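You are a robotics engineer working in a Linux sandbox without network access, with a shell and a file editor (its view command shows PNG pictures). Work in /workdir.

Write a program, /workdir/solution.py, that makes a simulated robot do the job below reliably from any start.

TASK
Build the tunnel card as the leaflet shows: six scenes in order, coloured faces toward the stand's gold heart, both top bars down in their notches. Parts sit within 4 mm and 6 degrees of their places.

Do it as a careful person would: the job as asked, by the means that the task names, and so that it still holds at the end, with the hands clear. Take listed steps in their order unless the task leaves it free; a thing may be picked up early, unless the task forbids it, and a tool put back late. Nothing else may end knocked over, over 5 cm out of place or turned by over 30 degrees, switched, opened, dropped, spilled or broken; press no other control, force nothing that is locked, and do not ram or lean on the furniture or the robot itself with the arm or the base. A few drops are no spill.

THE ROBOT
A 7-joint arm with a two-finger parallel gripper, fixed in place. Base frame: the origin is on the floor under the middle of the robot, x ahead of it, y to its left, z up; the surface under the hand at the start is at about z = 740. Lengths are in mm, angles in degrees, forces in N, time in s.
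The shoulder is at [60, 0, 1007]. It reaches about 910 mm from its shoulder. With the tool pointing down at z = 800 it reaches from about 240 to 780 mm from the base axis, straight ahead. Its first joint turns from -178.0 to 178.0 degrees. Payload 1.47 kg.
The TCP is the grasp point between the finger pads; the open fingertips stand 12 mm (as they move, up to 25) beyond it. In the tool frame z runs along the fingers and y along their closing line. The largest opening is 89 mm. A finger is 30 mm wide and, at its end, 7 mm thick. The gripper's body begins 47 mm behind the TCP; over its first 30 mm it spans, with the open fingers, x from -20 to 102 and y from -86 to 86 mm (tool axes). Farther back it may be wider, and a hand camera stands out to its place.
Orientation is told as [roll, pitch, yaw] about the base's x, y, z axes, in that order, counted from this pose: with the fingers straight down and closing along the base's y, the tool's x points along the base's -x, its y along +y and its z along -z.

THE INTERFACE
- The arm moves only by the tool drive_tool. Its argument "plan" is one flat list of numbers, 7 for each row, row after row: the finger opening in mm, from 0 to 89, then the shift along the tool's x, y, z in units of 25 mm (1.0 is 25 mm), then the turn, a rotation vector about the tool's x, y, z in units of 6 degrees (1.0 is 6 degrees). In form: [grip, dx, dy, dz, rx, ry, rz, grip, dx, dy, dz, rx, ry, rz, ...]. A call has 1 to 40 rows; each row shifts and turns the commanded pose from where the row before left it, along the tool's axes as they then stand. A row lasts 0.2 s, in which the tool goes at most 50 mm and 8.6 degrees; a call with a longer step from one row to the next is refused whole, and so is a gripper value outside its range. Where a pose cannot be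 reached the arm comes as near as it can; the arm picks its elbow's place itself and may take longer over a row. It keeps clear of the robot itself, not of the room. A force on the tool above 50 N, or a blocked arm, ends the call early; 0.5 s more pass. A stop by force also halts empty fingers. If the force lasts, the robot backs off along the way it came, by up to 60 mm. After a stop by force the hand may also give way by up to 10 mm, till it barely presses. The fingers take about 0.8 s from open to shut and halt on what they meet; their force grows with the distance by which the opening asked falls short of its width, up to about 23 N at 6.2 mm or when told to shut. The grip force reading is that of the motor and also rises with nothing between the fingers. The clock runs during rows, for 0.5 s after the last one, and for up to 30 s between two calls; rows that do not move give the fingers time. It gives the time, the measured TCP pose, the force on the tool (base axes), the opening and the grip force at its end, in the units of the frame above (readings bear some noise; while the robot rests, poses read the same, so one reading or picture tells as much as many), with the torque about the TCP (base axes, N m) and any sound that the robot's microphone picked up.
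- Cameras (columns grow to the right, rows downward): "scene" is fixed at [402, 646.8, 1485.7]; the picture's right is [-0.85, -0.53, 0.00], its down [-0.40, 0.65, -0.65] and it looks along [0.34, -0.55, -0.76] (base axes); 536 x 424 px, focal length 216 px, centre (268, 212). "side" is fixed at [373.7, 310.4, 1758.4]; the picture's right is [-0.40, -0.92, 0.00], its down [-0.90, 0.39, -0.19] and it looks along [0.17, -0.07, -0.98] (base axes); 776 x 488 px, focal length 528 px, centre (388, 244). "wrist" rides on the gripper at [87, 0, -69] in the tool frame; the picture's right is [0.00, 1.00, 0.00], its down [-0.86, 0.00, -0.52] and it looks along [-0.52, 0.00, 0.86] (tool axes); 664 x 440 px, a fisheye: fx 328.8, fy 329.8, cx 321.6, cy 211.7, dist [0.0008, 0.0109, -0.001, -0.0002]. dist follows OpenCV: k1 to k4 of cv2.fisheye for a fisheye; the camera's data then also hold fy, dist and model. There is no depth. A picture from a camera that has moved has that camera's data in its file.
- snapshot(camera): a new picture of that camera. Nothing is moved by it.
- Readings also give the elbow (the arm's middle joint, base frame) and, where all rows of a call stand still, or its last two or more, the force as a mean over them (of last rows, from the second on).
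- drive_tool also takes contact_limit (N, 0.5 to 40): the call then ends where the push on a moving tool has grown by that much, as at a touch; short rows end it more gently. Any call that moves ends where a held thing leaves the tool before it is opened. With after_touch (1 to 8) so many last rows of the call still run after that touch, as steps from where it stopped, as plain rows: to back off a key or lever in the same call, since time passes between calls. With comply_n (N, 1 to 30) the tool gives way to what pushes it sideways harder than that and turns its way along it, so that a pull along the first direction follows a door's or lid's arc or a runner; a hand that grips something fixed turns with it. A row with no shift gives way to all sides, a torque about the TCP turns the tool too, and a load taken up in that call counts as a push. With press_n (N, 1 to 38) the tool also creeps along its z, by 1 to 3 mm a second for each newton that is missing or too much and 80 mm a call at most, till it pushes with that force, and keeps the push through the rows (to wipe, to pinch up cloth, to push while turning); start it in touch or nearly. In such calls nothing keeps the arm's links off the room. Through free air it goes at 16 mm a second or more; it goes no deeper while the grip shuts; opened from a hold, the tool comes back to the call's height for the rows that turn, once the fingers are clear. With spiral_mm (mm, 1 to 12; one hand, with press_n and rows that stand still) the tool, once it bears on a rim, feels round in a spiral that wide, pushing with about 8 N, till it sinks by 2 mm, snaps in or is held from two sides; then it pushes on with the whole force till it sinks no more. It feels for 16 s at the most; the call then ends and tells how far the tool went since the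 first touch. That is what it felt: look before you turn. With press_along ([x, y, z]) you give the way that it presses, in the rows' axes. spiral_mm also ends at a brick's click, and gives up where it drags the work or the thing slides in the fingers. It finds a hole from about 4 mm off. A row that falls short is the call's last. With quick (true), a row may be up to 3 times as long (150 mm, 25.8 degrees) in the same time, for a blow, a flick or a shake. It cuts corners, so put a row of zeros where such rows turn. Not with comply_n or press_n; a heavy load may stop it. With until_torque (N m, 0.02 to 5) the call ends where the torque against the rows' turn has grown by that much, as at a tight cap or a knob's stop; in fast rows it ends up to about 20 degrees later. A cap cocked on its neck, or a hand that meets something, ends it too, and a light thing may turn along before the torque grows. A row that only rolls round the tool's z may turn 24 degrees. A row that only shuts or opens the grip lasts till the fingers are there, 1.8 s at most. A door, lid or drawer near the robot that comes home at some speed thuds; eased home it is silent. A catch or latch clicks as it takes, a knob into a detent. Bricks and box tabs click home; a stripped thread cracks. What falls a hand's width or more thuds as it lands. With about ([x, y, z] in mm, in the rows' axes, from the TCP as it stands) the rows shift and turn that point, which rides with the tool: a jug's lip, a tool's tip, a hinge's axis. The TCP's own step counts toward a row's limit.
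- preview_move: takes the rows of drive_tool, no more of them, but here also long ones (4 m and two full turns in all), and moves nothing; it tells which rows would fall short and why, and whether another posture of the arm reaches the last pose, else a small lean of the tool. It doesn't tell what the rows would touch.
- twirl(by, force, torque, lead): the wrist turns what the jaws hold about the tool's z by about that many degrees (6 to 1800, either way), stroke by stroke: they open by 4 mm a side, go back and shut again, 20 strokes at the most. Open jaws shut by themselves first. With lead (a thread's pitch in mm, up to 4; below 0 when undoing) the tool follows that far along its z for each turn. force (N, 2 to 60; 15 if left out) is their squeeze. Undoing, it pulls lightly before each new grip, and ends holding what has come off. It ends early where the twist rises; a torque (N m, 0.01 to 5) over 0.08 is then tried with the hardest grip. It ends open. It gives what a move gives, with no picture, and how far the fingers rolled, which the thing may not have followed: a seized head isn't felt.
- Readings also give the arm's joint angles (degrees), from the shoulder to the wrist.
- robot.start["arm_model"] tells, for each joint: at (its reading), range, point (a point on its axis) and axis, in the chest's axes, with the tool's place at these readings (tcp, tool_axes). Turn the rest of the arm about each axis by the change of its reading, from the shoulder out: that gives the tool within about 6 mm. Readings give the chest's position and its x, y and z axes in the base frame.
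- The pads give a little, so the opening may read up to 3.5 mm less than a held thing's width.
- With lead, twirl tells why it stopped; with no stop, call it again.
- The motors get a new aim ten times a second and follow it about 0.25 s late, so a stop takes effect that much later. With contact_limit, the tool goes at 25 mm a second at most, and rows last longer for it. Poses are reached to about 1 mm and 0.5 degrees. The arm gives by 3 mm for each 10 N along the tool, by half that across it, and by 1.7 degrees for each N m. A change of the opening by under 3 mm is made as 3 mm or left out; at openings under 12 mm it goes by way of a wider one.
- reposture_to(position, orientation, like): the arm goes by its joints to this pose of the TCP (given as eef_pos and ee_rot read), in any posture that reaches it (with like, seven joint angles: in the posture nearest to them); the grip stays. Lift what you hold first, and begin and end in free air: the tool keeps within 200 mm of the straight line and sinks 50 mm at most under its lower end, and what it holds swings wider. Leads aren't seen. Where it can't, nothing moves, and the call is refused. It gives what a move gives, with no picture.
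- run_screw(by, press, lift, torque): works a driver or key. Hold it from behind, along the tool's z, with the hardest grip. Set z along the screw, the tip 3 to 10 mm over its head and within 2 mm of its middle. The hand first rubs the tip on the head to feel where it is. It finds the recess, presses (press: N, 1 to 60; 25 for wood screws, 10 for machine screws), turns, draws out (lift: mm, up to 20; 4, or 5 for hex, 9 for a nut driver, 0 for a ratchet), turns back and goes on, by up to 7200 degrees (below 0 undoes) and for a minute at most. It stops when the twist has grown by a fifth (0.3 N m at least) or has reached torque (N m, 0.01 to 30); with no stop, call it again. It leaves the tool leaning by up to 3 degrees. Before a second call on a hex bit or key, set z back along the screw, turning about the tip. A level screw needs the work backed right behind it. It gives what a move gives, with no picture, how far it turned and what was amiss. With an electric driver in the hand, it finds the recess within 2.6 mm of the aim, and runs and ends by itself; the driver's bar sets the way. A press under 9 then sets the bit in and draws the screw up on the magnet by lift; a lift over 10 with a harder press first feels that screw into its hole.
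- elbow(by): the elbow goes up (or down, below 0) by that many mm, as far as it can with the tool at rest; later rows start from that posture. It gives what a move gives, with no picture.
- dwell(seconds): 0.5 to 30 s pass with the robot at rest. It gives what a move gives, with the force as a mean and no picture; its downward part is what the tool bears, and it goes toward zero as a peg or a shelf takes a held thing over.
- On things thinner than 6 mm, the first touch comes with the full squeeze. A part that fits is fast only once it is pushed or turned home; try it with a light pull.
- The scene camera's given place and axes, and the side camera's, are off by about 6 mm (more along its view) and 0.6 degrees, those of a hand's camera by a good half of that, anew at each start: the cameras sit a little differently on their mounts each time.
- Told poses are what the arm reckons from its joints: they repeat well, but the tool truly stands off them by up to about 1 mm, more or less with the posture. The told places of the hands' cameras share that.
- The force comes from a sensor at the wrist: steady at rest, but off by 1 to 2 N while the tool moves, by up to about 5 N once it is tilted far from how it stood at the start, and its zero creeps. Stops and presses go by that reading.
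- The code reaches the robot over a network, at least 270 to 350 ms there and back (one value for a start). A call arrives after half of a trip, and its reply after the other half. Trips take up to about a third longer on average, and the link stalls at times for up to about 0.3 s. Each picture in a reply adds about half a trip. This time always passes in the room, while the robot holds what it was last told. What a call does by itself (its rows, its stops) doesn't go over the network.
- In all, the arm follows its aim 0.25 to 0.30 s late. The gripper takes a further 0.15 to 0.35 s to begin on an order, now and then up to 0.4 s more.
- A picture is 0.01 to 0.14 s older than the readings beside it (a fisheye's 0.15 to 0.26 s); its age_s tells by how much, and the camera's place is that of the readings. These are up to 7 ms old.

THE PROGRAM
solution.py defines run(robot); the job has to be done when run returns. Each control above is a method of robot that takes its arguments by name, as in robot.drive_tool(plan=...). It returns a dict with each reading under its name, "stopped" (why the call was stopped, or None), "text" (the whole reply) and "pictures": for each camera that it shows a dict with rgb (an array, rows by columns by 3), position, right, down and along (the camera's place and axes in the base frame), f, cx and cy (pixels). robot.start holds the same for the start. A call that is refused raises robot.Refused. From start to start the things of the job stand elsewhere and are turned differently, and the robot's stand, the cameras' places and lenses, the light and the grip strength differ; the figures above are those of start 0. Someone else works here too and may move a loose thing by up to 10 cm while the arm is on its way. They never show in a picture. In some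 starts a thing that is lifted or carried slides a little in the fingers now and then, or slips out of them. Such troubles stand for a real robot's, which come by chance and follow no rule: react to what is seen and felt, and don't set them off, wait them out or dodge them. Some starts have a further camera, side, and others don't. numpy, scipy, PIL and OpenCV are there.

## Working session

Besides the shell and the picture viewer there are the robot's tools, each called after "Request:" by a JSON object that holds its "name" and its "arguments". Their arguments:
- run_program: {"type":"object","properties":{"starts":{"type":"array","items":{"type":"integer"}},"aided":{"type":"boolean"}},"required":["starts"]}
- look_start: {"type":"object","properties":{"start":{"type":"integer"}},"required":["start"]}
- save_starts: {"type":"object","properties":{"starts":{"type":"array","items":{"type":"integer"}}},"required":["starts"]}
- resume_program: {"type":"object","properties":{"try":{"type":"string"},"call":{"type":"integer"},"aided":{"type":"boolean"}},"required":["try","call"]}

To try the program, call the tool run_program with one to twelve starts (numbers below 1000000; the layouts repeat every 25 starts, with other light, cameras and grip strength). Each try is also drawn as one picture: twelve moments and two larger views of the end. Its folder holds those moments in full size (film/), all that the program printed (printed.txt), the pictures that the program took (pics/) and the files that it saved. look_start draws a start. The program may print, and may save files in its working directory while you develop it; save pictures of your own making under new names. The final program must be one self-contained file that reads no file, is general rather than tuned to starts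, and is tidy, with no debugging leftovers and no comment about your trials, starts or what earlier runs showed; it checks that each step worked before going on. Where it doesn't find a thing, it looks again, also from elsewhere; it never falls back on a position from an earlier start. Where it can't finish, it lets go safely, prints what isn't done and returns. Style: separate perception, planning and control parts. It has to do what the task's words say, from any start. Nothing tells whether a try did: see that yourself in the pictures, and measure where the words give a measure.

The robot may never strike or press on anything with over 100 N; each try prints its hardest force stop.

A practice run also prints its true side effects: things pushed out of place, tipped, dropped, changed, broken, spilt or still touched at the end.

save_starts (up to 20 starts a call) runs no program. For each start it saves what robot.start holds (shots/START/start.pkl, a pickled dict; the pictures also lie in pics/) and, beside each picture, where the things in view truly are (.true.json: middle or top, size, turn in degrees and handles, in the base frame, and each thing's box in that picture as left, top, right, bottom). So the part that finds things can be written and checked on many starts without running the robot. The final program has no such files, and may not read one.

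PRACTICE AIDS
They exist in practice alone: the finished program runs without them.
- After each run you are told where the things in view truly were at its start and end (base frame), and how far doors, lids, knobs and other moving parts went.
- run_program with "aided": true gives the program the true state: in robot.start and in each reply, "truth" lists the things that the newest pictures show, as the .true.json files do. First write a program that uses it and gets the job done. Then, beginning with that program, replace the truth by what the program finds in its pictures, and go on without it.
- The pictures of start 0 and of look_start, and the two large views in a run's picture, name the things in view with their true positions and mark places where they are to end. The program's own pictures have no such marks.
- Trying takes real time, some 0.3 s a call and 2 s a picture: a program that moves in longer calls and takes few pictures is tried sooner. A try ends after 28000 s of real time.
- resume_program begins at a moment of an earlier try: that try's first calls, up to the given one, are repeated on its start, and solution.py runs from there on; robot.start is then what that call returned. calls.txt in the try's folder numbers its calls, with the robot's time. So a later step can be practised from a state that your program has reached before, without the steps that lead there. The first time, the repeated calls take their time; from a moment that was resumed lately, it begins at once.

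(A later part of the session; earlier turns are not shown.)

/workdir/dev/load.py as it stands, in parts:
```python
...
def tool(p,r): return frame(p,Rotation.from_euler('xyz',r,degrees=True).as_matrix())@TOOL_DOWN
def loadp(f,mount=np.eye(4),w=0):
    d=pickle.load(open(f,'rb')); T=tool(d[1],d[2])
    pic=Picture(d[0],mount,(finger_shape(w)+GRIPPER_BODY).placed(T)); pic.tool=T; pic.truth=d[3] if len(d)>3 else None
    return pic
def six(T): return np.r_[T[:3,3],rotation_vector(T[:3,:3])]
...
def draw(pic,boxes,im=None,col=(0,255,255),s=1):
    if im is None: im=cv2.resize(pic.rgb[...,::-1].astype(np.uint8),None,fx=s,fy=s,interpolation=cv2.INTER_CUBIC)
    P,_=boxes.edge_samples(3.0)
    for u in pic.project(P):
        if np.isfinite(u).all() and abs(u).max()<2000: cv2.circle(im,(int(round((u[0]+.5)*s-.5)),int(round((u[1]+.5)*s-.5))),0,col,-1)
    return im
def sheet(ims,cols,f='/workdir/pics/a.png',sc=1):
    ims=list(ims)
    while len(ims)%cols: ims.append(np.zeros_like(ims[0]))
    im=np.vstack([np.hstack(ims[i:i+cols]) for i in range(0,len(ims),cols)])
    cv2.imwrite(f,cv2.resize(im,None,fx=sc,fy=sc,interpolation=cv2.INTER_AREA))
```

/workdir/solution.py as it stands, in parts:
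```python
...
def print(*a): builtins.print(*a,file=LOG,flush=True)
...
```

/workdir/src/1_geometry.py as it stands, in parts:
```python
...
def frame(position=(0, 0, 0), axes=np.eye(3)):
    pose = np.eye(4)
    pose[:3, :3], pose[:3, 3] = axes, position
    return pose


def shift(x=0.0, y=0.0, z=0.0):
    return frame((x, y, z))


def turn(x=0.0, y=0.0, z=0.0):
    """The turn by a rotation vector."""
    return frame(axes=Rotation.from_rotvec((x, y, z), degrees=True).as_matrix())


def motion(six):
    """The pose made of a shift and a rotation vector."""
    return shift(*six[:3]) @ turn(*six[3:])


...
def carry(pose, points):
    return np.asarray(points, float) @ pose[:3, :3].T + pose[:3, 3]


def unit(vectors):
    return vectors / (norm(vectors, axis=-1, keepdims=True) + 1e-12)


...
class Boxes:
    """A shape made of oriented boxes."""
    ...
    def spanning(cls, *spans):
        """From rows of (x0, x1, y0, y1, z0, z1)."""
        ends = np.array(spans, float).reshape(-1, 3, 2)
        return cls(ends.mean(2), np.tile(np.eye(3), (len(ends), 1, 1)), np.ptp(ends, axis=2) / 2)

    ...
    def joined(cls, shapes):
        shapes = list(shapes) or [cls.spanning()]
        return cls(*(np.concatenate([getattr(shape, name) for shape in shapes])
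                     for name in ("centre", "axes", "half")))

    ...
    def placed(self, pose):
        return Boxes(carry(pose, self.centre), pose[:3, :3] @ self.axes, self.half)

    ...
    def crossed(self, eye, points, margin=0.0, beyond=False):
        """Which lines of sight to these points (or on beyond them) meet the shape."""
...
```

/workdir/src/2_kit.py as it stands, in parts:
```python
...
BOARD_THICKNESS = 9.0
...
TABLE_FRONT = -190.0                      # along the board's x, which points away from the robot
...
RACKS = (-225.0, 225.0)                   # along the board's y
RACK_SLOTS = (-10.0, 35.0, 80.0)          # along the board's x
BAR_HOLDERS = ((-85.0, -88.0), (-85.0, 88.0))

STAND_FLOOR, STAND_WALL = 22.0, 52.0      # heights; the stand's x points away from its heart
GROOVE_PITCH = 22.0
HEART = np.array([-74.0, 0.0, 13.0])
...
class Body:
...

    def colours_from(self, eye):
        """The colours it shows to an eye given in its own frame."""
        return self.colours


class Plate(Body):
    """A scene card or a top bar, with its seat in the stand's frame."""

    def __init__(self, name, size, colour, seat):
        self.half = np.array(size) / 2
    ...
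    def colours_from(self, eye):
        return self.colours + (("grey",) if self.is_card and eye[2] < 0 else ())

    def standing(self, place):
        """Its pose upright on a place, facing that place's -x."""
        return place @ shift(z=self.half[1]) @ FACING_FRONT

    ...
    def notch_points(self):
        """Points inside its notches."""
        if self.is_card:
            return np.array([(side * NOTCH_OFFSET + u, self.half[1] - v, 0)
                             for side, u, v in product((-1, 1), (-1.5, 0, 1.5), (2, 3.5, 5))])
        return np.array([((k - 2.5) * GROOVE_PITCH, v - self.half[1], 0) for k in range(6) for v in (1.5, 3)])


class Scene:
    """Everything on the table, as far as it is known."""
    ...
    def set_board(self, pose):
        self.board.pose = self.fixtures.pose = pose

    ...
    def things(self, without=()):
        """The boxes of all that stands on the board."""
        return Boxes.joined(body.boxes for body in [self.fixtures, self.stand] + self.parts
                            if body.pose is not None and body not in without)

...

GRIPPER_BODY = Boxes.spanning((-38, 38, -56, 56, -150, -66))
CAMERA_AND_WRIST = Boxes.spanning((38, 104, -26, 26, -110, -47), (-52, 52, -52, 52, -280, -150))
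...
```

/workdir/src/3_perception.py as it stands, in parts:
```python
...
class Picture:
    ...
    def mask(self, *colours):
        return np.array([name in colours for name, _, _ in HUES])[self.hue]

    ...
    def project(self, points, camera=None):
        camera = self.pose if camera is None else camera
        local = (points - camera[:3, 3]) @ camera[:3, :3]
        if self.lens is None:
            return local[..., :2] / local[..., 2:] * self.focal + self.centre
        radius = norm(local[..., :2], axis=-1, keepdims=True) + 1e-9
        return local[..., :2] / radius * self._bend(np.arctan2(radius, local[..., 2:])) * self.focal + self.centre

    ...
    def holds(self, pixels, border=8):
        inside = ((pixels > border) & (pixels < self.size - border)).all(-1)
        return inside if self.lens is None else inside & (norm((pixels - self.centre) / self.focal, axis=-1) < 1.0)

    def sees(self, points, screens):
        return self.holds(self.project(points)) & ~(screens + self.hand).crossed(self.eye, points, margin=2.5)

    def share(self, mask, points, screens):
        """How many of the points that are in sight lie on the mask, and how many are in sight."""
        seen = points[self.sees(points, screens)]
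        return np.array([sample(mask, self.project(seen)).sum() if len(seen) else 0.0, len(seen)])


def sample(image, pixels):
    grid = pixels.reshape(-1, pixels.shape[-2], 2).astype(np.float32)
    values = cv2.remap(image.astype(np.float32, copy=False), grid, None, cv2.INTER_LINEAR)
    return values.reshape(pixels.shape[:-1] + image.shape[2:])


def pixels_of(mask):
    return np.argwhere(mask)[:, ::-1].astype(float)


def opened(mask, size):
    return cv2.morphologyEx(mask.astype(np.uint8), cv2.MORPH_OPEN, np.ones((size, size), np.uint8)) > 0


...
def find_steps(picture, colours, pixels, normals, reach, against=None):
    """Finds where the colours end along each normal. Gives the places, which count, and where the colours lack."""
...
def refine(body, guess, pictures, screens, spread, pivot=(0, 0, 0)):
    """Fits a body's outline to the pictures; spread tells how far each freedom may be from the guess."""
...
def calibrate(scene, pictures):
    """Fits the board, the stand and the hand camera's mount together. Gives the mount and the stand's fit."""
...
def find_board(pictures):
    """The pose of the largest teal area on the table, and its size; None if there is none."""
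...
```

View /workdir/pics/a.png

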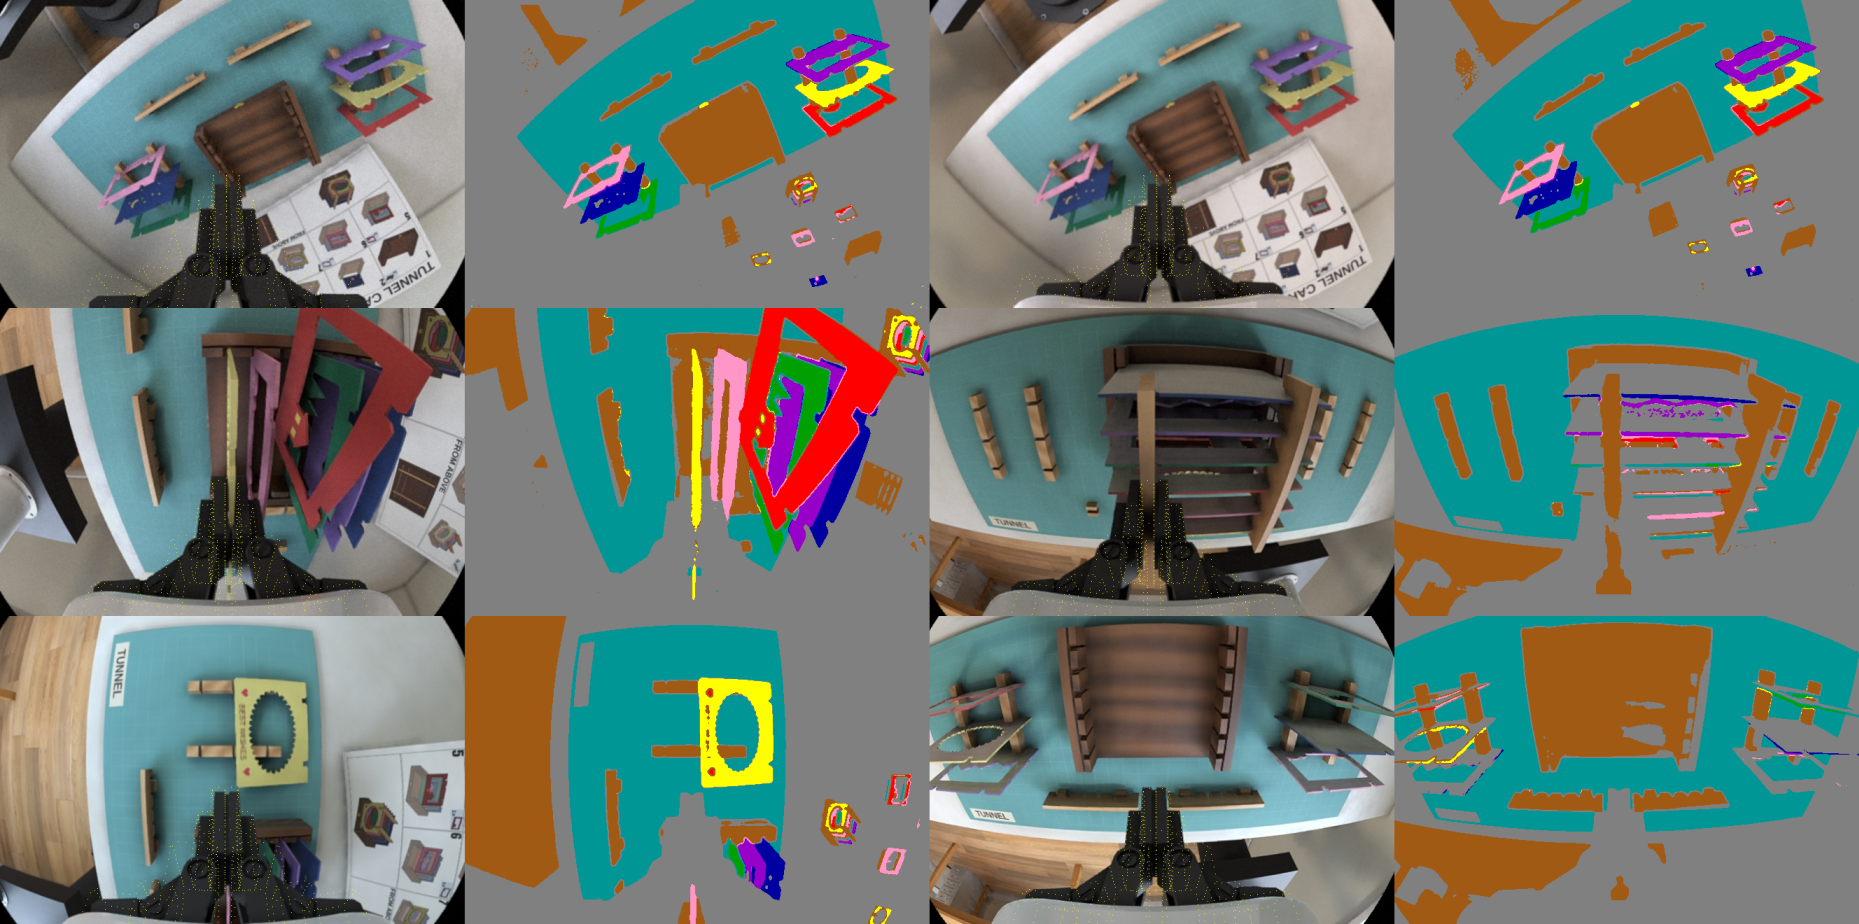

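```bash
cd /workdir/src; python - <<'E'
s=open('2_kit.py').read()
s=s.replace("GRIPPER_BODY = Boxes.spanning((-38, 38, -56, 56, -150, -66))","GRIPPER_BODY = Boxes.spanning((-38, 38, -54, 54, -150, -47))")
s=s.replace("""BAR_HOLDERS = ((-85.0, -88.0), (-85.0, 88.0))
""","""BAR_HOLDERS = ((-85.0, -88.0), (-85.0, 88.0))
BOARD_LABEL = Boxes.spanning((-160, -118, 255, 372, -1, 1))
""")
s=s.replace("""    def colours_from(self, eye):
        \"\"\"The colours it shows to an eye given in its own frame.\"\"\"
        return self.colours

""","""    def colours_from(self, eye):
        \"\"\"The colours it shows to an eye given in its own frame.\"\"\"
        return self.colours

    def solid_points(self):
        \"\"\"Points sure to be material.\"\"\"
        return self.edges[0][::12]

""")
open('2_kit.py','w').write(s)
E
cat >> 3_perception.py <<'E'
Clue = namedtuple("Clue", "picture rays distances")
STRIDE = 3


def gather_clue(picture, body, scene):
    """The rays that nothing but this body explains, and each pixel's distance from where the body may be."""
    def thinned(mask):
        return mask[::STRIDE, ::STRIDE]

    def covered_by(shape, margin):
        return shape.crossed(picture.eye, picture.eye + rays, margin, beyond=True).reshape(grey.shape)

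    grey, timber, bright = thinned(picture.mask("grey")), thinned(picture.mask("timber")), thinned(picture.brightness)
    pixels = pixels_of(np.ones_like(grey)) * STRIDE
    rays, board = picture.rays(pixels), scene.board.pose
    blind = covered_by(picture.hand, 3) | ~picture.holds(pixels, 2).reshape(grey.shape)
    others = [part for part in scene.parts if part is not body and part.pose is not None]
    cards = covered_by(Boxes.joined(part.boxes for part in others if part.is_card), 3)
    wood = covered_by(Boxes.joined([scene.fixtures.boxes] + [part.boxes for part in others if not part.is_card]), 2.5)
    on_board = covered_by(scene.board.boxes, -3)
    near_board = covered_by(Boxes.spanning((TABLE_FRONT + 4, 185, -520, 520, -9, -8)).placed(board), 0)
    if body is scene.stand:
        own, possible = timber & near_board & ~wood, ~thinned(picture.mask("teal"))
    else:
        stand = covered_by(scene.stand.boxes, 2.5)
        if body.is_card:
            face = thinned(picture.mask(*body.colours))
            back = grey & on_board & ~cards & ~wood & (~stand | (bright > 0)) & ~covered_by(BOARD_LABEL.placed(board), 0)
            own, possible = face | back, face | grey | cards | wood | stand
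        else:
            own, possible = timber & near_board & ~wood & (~stand | (bright > 0)), timber | cards
    distances = cv2.distanceTransform((~(possible | blind)).astype(np.uint8), cv2.DIST_L2, 3) * STRIDE
    return Clue(picture, rays[opened(own & ~blind, 2).ravel()], distances)


def densest_spot(clues, scene):
    """The place above the board that most of the clues' rays pass; None if there are too few."""
    grid = np.mgrid[-220:220:15, -520:520:15, 5:140:30].reshape(3, -1).T
    spots, votes = carry(scene.board.pose, grid), np.zeros(len(grid))
    for clue in clues:
        rays, ways = clue.rays[::1 + len(clue.rays) // 300], spots - clue.picture.eye
        off = (ways ** 2).sum(1)[:, None] - (ways @ rays.T) ** 2
        votes += np.sqrt(np.exp(-off / (2 * 45.0 ** 2)).sum(1) * len(clue.rays) / max(len(rays), 1))
    return spots[votes.argmax()] if votes.max() > 6 else None


def mismatch(body, clues, poses, floor):
    """For many poses at once: how badly the body covers its rays and keeps to where it may be."""
    def penalty(distance):
        return (distance / (distance + 5) + np.minimum(distance, 80) / 250).mean(1)

    ends = np.vstack([body.shape.centre - body.shape.half, body.shape.centre + body.shape.half])
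    middle, half = (ends.min(0) + ends.max(0)) / 2, np.ptp(ends, axis=0) / 2
    axes, places = poses[:, :3, :3], poses[:, :3, 3]
    points = body.solid_points() @ axes.transpose(0, 2, 1) + places[:, None]
    total = np.maximum(floor - points[..., 2].min(1), 0) / 20
    for picture, rays, distances in clues:
        if len(rays) > 10:
            ways = rays[::1 + len(rays) // 120] @ axes
            eye = (picture.eye - places)[:, None] @ axes - middle
            i, j = [1, 2, 0], [2, 0, 1]
            a, b = ways[..., i], ways[..., j]
            apart = np.abs(eye[..., i] * b - eye[..., j] * a) - half[i] * np.abs(b) - half[j] * np.abs(a)
            total += penalty(np.maximum((apart / (np.hypot(a, b) + 1e-9)).max(2), 0)) * min(len(rays) / 150, 1)
        pixels = picture.project(points)
        total += penalty(sample(distances, pixels / STRIDE) * norm(points - picture.eye, axis=2) / picture.focal[0])
    return total


def search_pose(body, clues, spot, scene):
    """The best pose near a spot, by a random search that narrows down; the stand stays flat on the board."""
    random = np.random.default_rng(0)
    free = np.ones(6) if isinstance(body, Plate) else np.array([1.0, 1, 0, 0, 0, 1])

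    def jittered(poses, distance, angle):
        steps = random.normal(size=(len(poses), 6)) * free * random.uniform(0.2, 1.3, (len(poses), 1))
        moved = poses.copy()
        moved[:, :3, :3] = Rotation.from_rotvec(steps[:, 3:] * angle, degrees=True).as_matrix() @ poses[:, :3, :3]
        moved[:, :3, 3] += steps[:, :3] * distance
        return moved

    floor = scene.level - BOARD_THICKNESS - 2
    seed = frame(np.r_[spot[:2], spot[2] if free.all() else scene.level])
    poses = jittered(np.tile(seed, (1500, 1, 1)), 30, 150)
    costs = mismatch(body, clues, poses, floor)
    for size, count in zip(np.geomspace(20, 0.7, 36), np.geomspace(150, 4, 36).astype(int)):
        best = costs.argsort()[:count]
        brood = 450 // count
        family = jittered(np.repeat(poses[best], brood, axis=0), size, size)
        family[::brood] = poses[best]
        costs = mismatch(body, clues, family, floor)
        chosen = costs.reshape(count, brood).argmin(1) + np.arange(count) * brood
        poses, costs = family[chosen], costs[chosen]
    return poses[costs.argmin()]


# ---- The things of the job

FLAT_SPREAD = np.array([4, 4, 0.01, 0.001, 0.001, 2.0])
STANDING_SPREAD = np.array([6, 0.5, 4, 3, 2, 0.2])
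SEATED_SPREAD = np.array([3, 5, 3, 3, 2, 2.0])
FREE_SPREAD = np.array([6, 6, 6, 5, 5, 5.0])


def track_stand(scene, pictures, guess=None):
    guess = scene.stand.pose if guess is None else guess
    riders = [part.shape.placed(guess @ inv(scene.stand.pose) @ part.pose) for part in scene.parts if part.seated]
    screens = scene.things([scene.stand] + [part for part in scene.parts if part.seated]) + Boxes.joined(riders)
    return refine(scene.stand, guess, pictures, screens, FLAT_SPREAD)


def search_stand(scene, pictures, facing):
    """A rough pose of the stand with its x nearest to a direction; None if it isn't seen."""
    clues = [gather_clue(picture, scene.stand, scene) for picture in pictures]
    spot = densest_spot(clues, scene)
    if spot is None:
        return None
    pose = search_pose(scene.stand, clues, spot, scene)
    return pose if pose[:3, 0] @ facing > 0 else pose @ turn(z=180)


def shows_heart(scene, pictures, pose):
    """Whether the gold heart is where this pose of the stand puts it."""
    points = carry(pose, HEART + np.mgrid[0:1, -2:3, -2:3].reshape(3, -1).T)
    gold, seen = sum((picture.share(picture.mask("yellow"), points, scene.things([scene.stand]))
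                      for picture in pictures if carry(inv(pose), picture.eye)[0] < HEART[0] - 40), np.zeros(2))
    return gold > 0.3 * max(seen, 10)


def identify_cards(scene, pictures):
    """Tells by colour which card stands in which slot; a card that isn't seen there is left without a pose."""
    model = scene.cards[0]
    slots = [model.standing(scene.board.pose @ shift(x, y)) for x, y in product(RACK_SLOTS, RACKS)]
    strip = model.solid_points()
    strip = strip[strip[:, 1] > model.half[1] - 12]
    shares = np.zeros((len(scene.cards), len(slots)))
    for (i, card), (j, slot) in product(enumerate(scene.cards), enumerate(slots)):
        screens = Boxes.joined(model.shape.placed(other) for other in slots if other is not slot)
        hits, seen = sum(picture.share(picture.mask(*card.colours), carry(slot, strip), screens) for picture in pictures)
        shares[i, j] = hits / max(seen, 5)
    for i, j in zip(*linear_sum_assignment(-shares)):
        scene.cards[i].pose = slots[j] if shares[i, j] > 0.25 else None


def fit_standing(scene, part, pictures, guess):
    """Fits a plate that stands on its lower edge at about this pose."""
    return refine(part, guess, pictures, scene.things([part]), STANDING_SPREAD, pivot=(0, -part.half[1], 0))


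def fit_anyhow(scene, part, pictures, spot=None):
    """Fits a plate that may lie or lean in any way; None if it isn't seen."""
    clues = [gather_clue(picture, part, scene) for picture in pictures]
    spot = densest_spot(clues, scene) if spot is None else spot
    if spot is None:
        return None
    pose, screens = search_pose(part, clues, spot, scene), scene.things([part])
    if part.is_card and face_evidence(part, pose, pictures, screens) < 0:
        pose = pose @ turn(y=180)
    fit = refine(part, pose, pictures, screens, FREE_SPREAD)
    ways_up = (fit.pose, fit.pose @ turn(z=180))
    return fit._replace(pose=max(ways_up, key=lambda way: notch_evidence(part, way, pictures, screens)))


def face_evidence(card, pose, pictures, screens):
    """Positive if the pictures show the coloured face on the side where this pose has it."""
    points, evidence = carry(pose, card.solid_points()), 0.0
    for picture in pictures:
        coloured, grey = (picture.share(picture.mask(*colours), points, screens)[0]
                          for colours in (card.colours, ("grey",)))
        evidence += (coloured - grey) * unit(carry(inv(pose), picture.eye))[2]
    return evidence


def notch_evidence(part, pose, pictures, screens):
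    """Positive if the pictures show gaps where this pose has the notches."""
    evidence = 0.0
    for picture in pictures:
        gaps, left, right = (carry(pose, part.notch_points() + (step, 0, 0)) for step in (0, -11, 11))
        seen = picture.sees(gaps, screens) & picture.sees(left, screens) & picture.sees(right, screens)
        gaps, left, right = (np.log(sample(picture.rgb, picture.project(points)) + 8) for points in (gaps, left, right))
        contrast = np.minimum(norm(gaps - left, axis=1), norm(gaps - right, axis=1)).clip(0, 0.4)
        evidence += (contrast[seen] - 0.12).sum() * abs(unit(carry(inv(pose), picture.eye))[2])
    return evidence


def outer_corner(picture, card, pose):
    """The corner of a held card that stands out farthest from the hand, in the card's frame."""
    corners = np.array(list(product((-1, 1), (-1, 1), (0,)))) * card.half
    return corners[picture.project(carry(pose, corners))[:, 1].argmin()]


def find_held_corner(picture, card, pose):
    """The pixel at which a held card, seen edge-on, ends; None if it isn't seen."""
    column, row = picture.project(carry(pose, outer_corner(picture, card, pose))).round().astype(int)
    band = np.zeros(picture.hue.shape, np.uint8)
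    band[:, max(column - 14, 0):column + 15] = picture.mask(*card.colours)[:, max(column - 14, 0):column + 15]
    _, labels = cv2.connectedComponents(band)
    stem = labels[max(row + 45, 0):row + 110]
    if np.count_nonzero(stem) < 60:
        return None
    rim = pixels_of(labels == np.bincount(stem[stem > 0]).argmax())
    top = rim[:, 1].min()
    tip = np.array([[rim[(rim[:, 1] > top) & (rim[:, 1] < top + 6), 0].mean(), top]])
    place, found, _ = find_steps(picture, card.colours, tip, np.array([[0.0, -1.0]]), 1.5)
    return None if top < 5 else place[0] if found[0] else tip[0]


def fit_held(picture, card, pose, corner, spread, pivot):
    """The likeliest pose of a held card whose outer corner is seen at this pixel."""
    def moved(scaled):
        return pose @ shift(*pivot) @ motion(scaled * spread) @ inv(shift(*pivot))

    point = outer_corner(picture, card, pose)
    return moved(least_squares(lambda scaled: np.r_[(picture.project(carry(moved(scaled), point)) - corner) / 0.4, scaled],
                               np.zeros(6)).x)


E
cd ../dev; cat > t6.py <<'E'
exec(open('load.py').read())
d='../runs/011_start19/'
P=[loadp(d+n+'.pkl') for n in ['o0','c0','c1','c3','c4','c5']]
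sc=Scene(); t=time.time()
b,size=find_board(P[:1]); print(six(b),size)
sc.set_board(shift(4,-5)@b)
for bar,h in zip(sc.bars,BAR_HOLDERS): bar.pose=bar.standing(sc.board.pose@shift(*h))
identify_cards(sc,P[:1]); print([(c.name,None if c.pose is None else six(c.pose)[:3]) for c in sc.cards],time.time()-t)
sc.stand.pose=search_stand(sc,P[:1],X); print(six(sc.stand.pose),time.time()-t)
m=calibrate(sc,P); print(six(m),six(sc.stand.pose),six(sc.board.pose),time.time()-t)
np.save('m19.npy',m)
print(shows_heart(sc,P,sc.stand.pose),shows_heart(sc,P,sc.stand.pose@turn(z=180)))
identify_cards(sc,[P[0],P[5]])
for bar,h in zip(sc.bars,BAR_HOLDERS): bar.pose=bar.standing(sc.board.pose@shift(*h))
for p in P: f=track_stand(sc,[p]); print(six(f.pose),f[1:])
ims=[draw(P[5],sc.things()+BOARD_LABEL.placed(sc.board.pose)+sc.board.boxes+sc.table.placed(sc.board.pose),s=2)]
for c in sc.cards:
    n=c.name.split()[0]
    for k in ('face','look'):
        p=loadp(d+f'{n}_{k}.pkl',m,0 if k=='face' else 20); t=time.time()
        f=fit_standing(sc,c,[p],c.pose); print(n,k,six(f.pose)[:3],carry(f.pose,[0,-52.5,0]),f[1:],round(time.time()-t,2))
    c.pose=f.pose
    for k in ('grip','up','pre'):
        p=loadp(d+f'{n}_{k}.pkl',m,2)
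        if k=='grip': hold=inv(p.tool)@c.standing(shift(*carry(f.pose,[0,-52.5,0])))
        pose=p.tool@hold; px=find_held_corner(p,c,pose)
        print('   ',k,px,p.project(carry(pose,outer_corner(p,c,pose))))
        if k=='pre':
            p.hand=p.hand+c.shape.placed(pose); f=track_stand(sc,[p]); print('    stand',six(f.pose),f[1:])
    c.pose=sc.stand.pose@c.seat;c.seated=True
for i,c in enumerate(sc.bars):
    p=loadp(d+f'bar{i}_look.pkl',m,25);f=fit_standing(sc,c,[p],c.pose); print(c.name,six(f.pose)[:3],f[1:])
    p=loadp(d+f'bar{i}_pre.pkl',m,6);f=track_stand(sc,[p]); print('    stand',six(f.pose),f[1:])
    c.pose=sc.stand.pose@c.seat;c.seated=True
sheet(ims,1)
E
python t6.py
```

```text
[520. 235. 749.   0.   0.  -0.] [325. 745.]
[('sky card', array([559. ,   5. , 801.5])), ('mountain card', array([514. , 455. , 801.5])), ('forest card', array([604. ,   5. , 801.5])), ('cottage card', array([604. , 455. , 801.5])), ('garden card', array([514. ,   5. , 801.5])), ('window card', None)] 0.07256698608398438
[590.88 238.44 749.     0.     0.    -1.26] 0.7867379188537598
[ 0.35  1.77 -5.57  0.13  0.26  0.32] [582.26 240.99 748.67   0.     0.     0.14] [522.46 241.2  748.67   0.     0.     0.16] 2.036379337310791
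True False
[582.51 241.31 748.67  -0.     0.     0.16] (149, 4, array([0.2 , 0.16, 0.01, 0.  , 0.  , 0.17]))
[582.36 240.72 748.67  -0.     0.     0.16] (165, 0, array([0.11, 0.09, 0.01, 0.  , 0.  , 0.07]))
[582.06 241.02 748.67   0.     0.     0.12] (152, 0, array([0.1 , 0.12, 0.01, 0.  , 0.  , 0.07]))
[582.35 240.95 748.67   0.    -0.     0.14] (188, 0, array([0.1 , 0.09, 0.01, 0.  , 0.  , 0.07]))
[582.17 240.95 748.67   0.     0.     0.17] (164, 0, array([0.1 , 0.1 , 0.01, 0.  , 0.  , 0.07]))
[582.3  241.19 748.67   0.     0.     0.06] (186, 0, array([0.1 , 0.1 , 0.01, 0.  , 0.  , 0.07]))
sky face [559.    16.52 800.89] [557.13  16.64 748.42] (104, 5, array([0.18, 0.42, 0.66, 0.43, 0.24, 0.15])) 0.07
sky look [558.97  16.54 801.06] [557.18  16.49 748.59] (97, 0, array([0.24, 0.47, 0.17, 0.12, 0.12, 0.18])) 0.07
    grip [319.    64.75] [319.56  63.73]
    up [319.    64.88] [320.02  63.96]
    pre [318.85  65.55] [320.47  64.02]
    stand [582.36 240.44 748.67  -0.    -0.     0.04] (178, 0, array([0.12, 0.09, 0.01, 0.  , 0.  , 0.07]))
mountain face [514.06 465.9  801.42] [512.28 465.84 748.95] (133, 3, array([0.17, 0.39, 0.23, 0.16, 0.19, 0.14])) 0.07
mountain look [513.96 466.04 801.24] [512.24 465.98 748.77] (101, 1, array([0.22, 0.48, 0.16, 0.12, 0.12, 0.16])) 0.07
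    grip [319.    61.93] [318.92  62.04]
    up [319.    62.72] [318.26  61.76]
    pre [318.42  62.8 ] [318.93  61.42]
    stand [582.69 240.41 748.67  -0.    -0.     0.04] (143, 0, array([0.13, 0.08, 0.01, 0.  , 0.  , 0.07]))
forest face [603.86  16.24 801.04] [601.89  16.38 748.58] (133, 3, array([0.17, 0.39, 0.24, 0.16, 0.18, 0.14])) 0.07
forest look [604.28  16.15 801.17] [602.27  16.17 748.71] (100, 0, array([0.23, 0.47, 0.17, 0.12, 0.12, 0.17])) 0.07
    grip [319.12  64.82] [319.04  64.6 ]
    up [319.19  65.19] [319.51  64.82]
    pre [318.76  65.31] [318.95  65.02]
    stand [582.76 240.78 748.67  -0.    -0.     0.04] (132, 0, array([0.12, 0.1 , 0.01, 0.  , 0.  , 0.08]))
cottage face [604.24 465.87 801.54] [602.33 465.85 749.08] (91, 4, array([0.24, 0.39, 0.25, 0.17, 0.23, 0.17])) 0.06
cottage look [604.6  466.65 801.13] [603.08 466.7  748.65] (61, 1, array([0.71, 0.5 , 0.34, 0.19, 0.32, 0.19])) 0.07
    grip [319.5   43.12] [320.46  39.66]
    up [319.5   42.87] [320.96  39.92]
    pre [319.5   42.62] [321.04  40.27]
    stand [582.36 240.93 748.67  -0.    -0.     0.09] (62, 0, array([0.14, 0.19, 0.01, 0.  , 0.  , 0.14]))
garden face [514.22  16.2  802.05] [512.4   16.08 749.59] (132, 3, array([0.16, 0.38, 0.22, 0.15, 0.18, 0.14])) 0.06
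garden look [514.    16.06 801.31] [512.31  15.99 748.84] (101, 1, array([0.23, 0.48, 0.19, 0.13, 0.12, 0.16])) 0.07
    grip [319.24  64.83] [318.52  63.54]
    up [319.42  64.48] [317.19  63.42]
    pre [318.15  64.48] [318.56  63.02]
    stand [582.5  240.55 748.67  -0.    -0.     0.06] (117, 0, array([0.11, 0.1 , 0.01, 0.  , 0.  , 0.08]))
window face [555.48 466.12 801.88] [557.13 466.08 749.4 ] (132, 3, array([0.17, 0.4 , 0.24, 0.15, 0.17, 0.14])) 0.07
window look [555.82 465.66 801.25] [557.5  465.61 748.77] (99, 0, array([0.28, 0.49, 0.2 , 0.13, 0.12, 0.18])) 0.04
    grip [319.62  63.99] [319.51  64.  ]
    up [319.2   63.46] [319.31  64.71]
    pre [318.81  63.16] [319.21  63.29]
    stand [582.55 240.84 748.67  -0.    -0.     0.15] (170, 0, array([0.12, 0.06, 0.01, 0.  , 0.  , 0.07]))
right bar [437.89 153.29 765.  ] (77, 1, array([0.44, 0.46, 0.28, 0.54, 0.09, 0.2 ]))
    stand [581.61 240.48 748.67   0.    -0.     0.3 ] (60, 0, array([0.16, 0.21, 0.01, 0.  , 0.  , 0.13]))
left bar [437.24 329.37 765.  ] (73, 2, array([0.42, 0.45, 0.33, 0.62, 0.1 , 0.2 ]))
    stand [581.35 240.95 748.67  -0.     0.     0.1 ] (66, 0, array([0.16, 0.23, 0.01, 0.  , 0.  , 0.15]))
```

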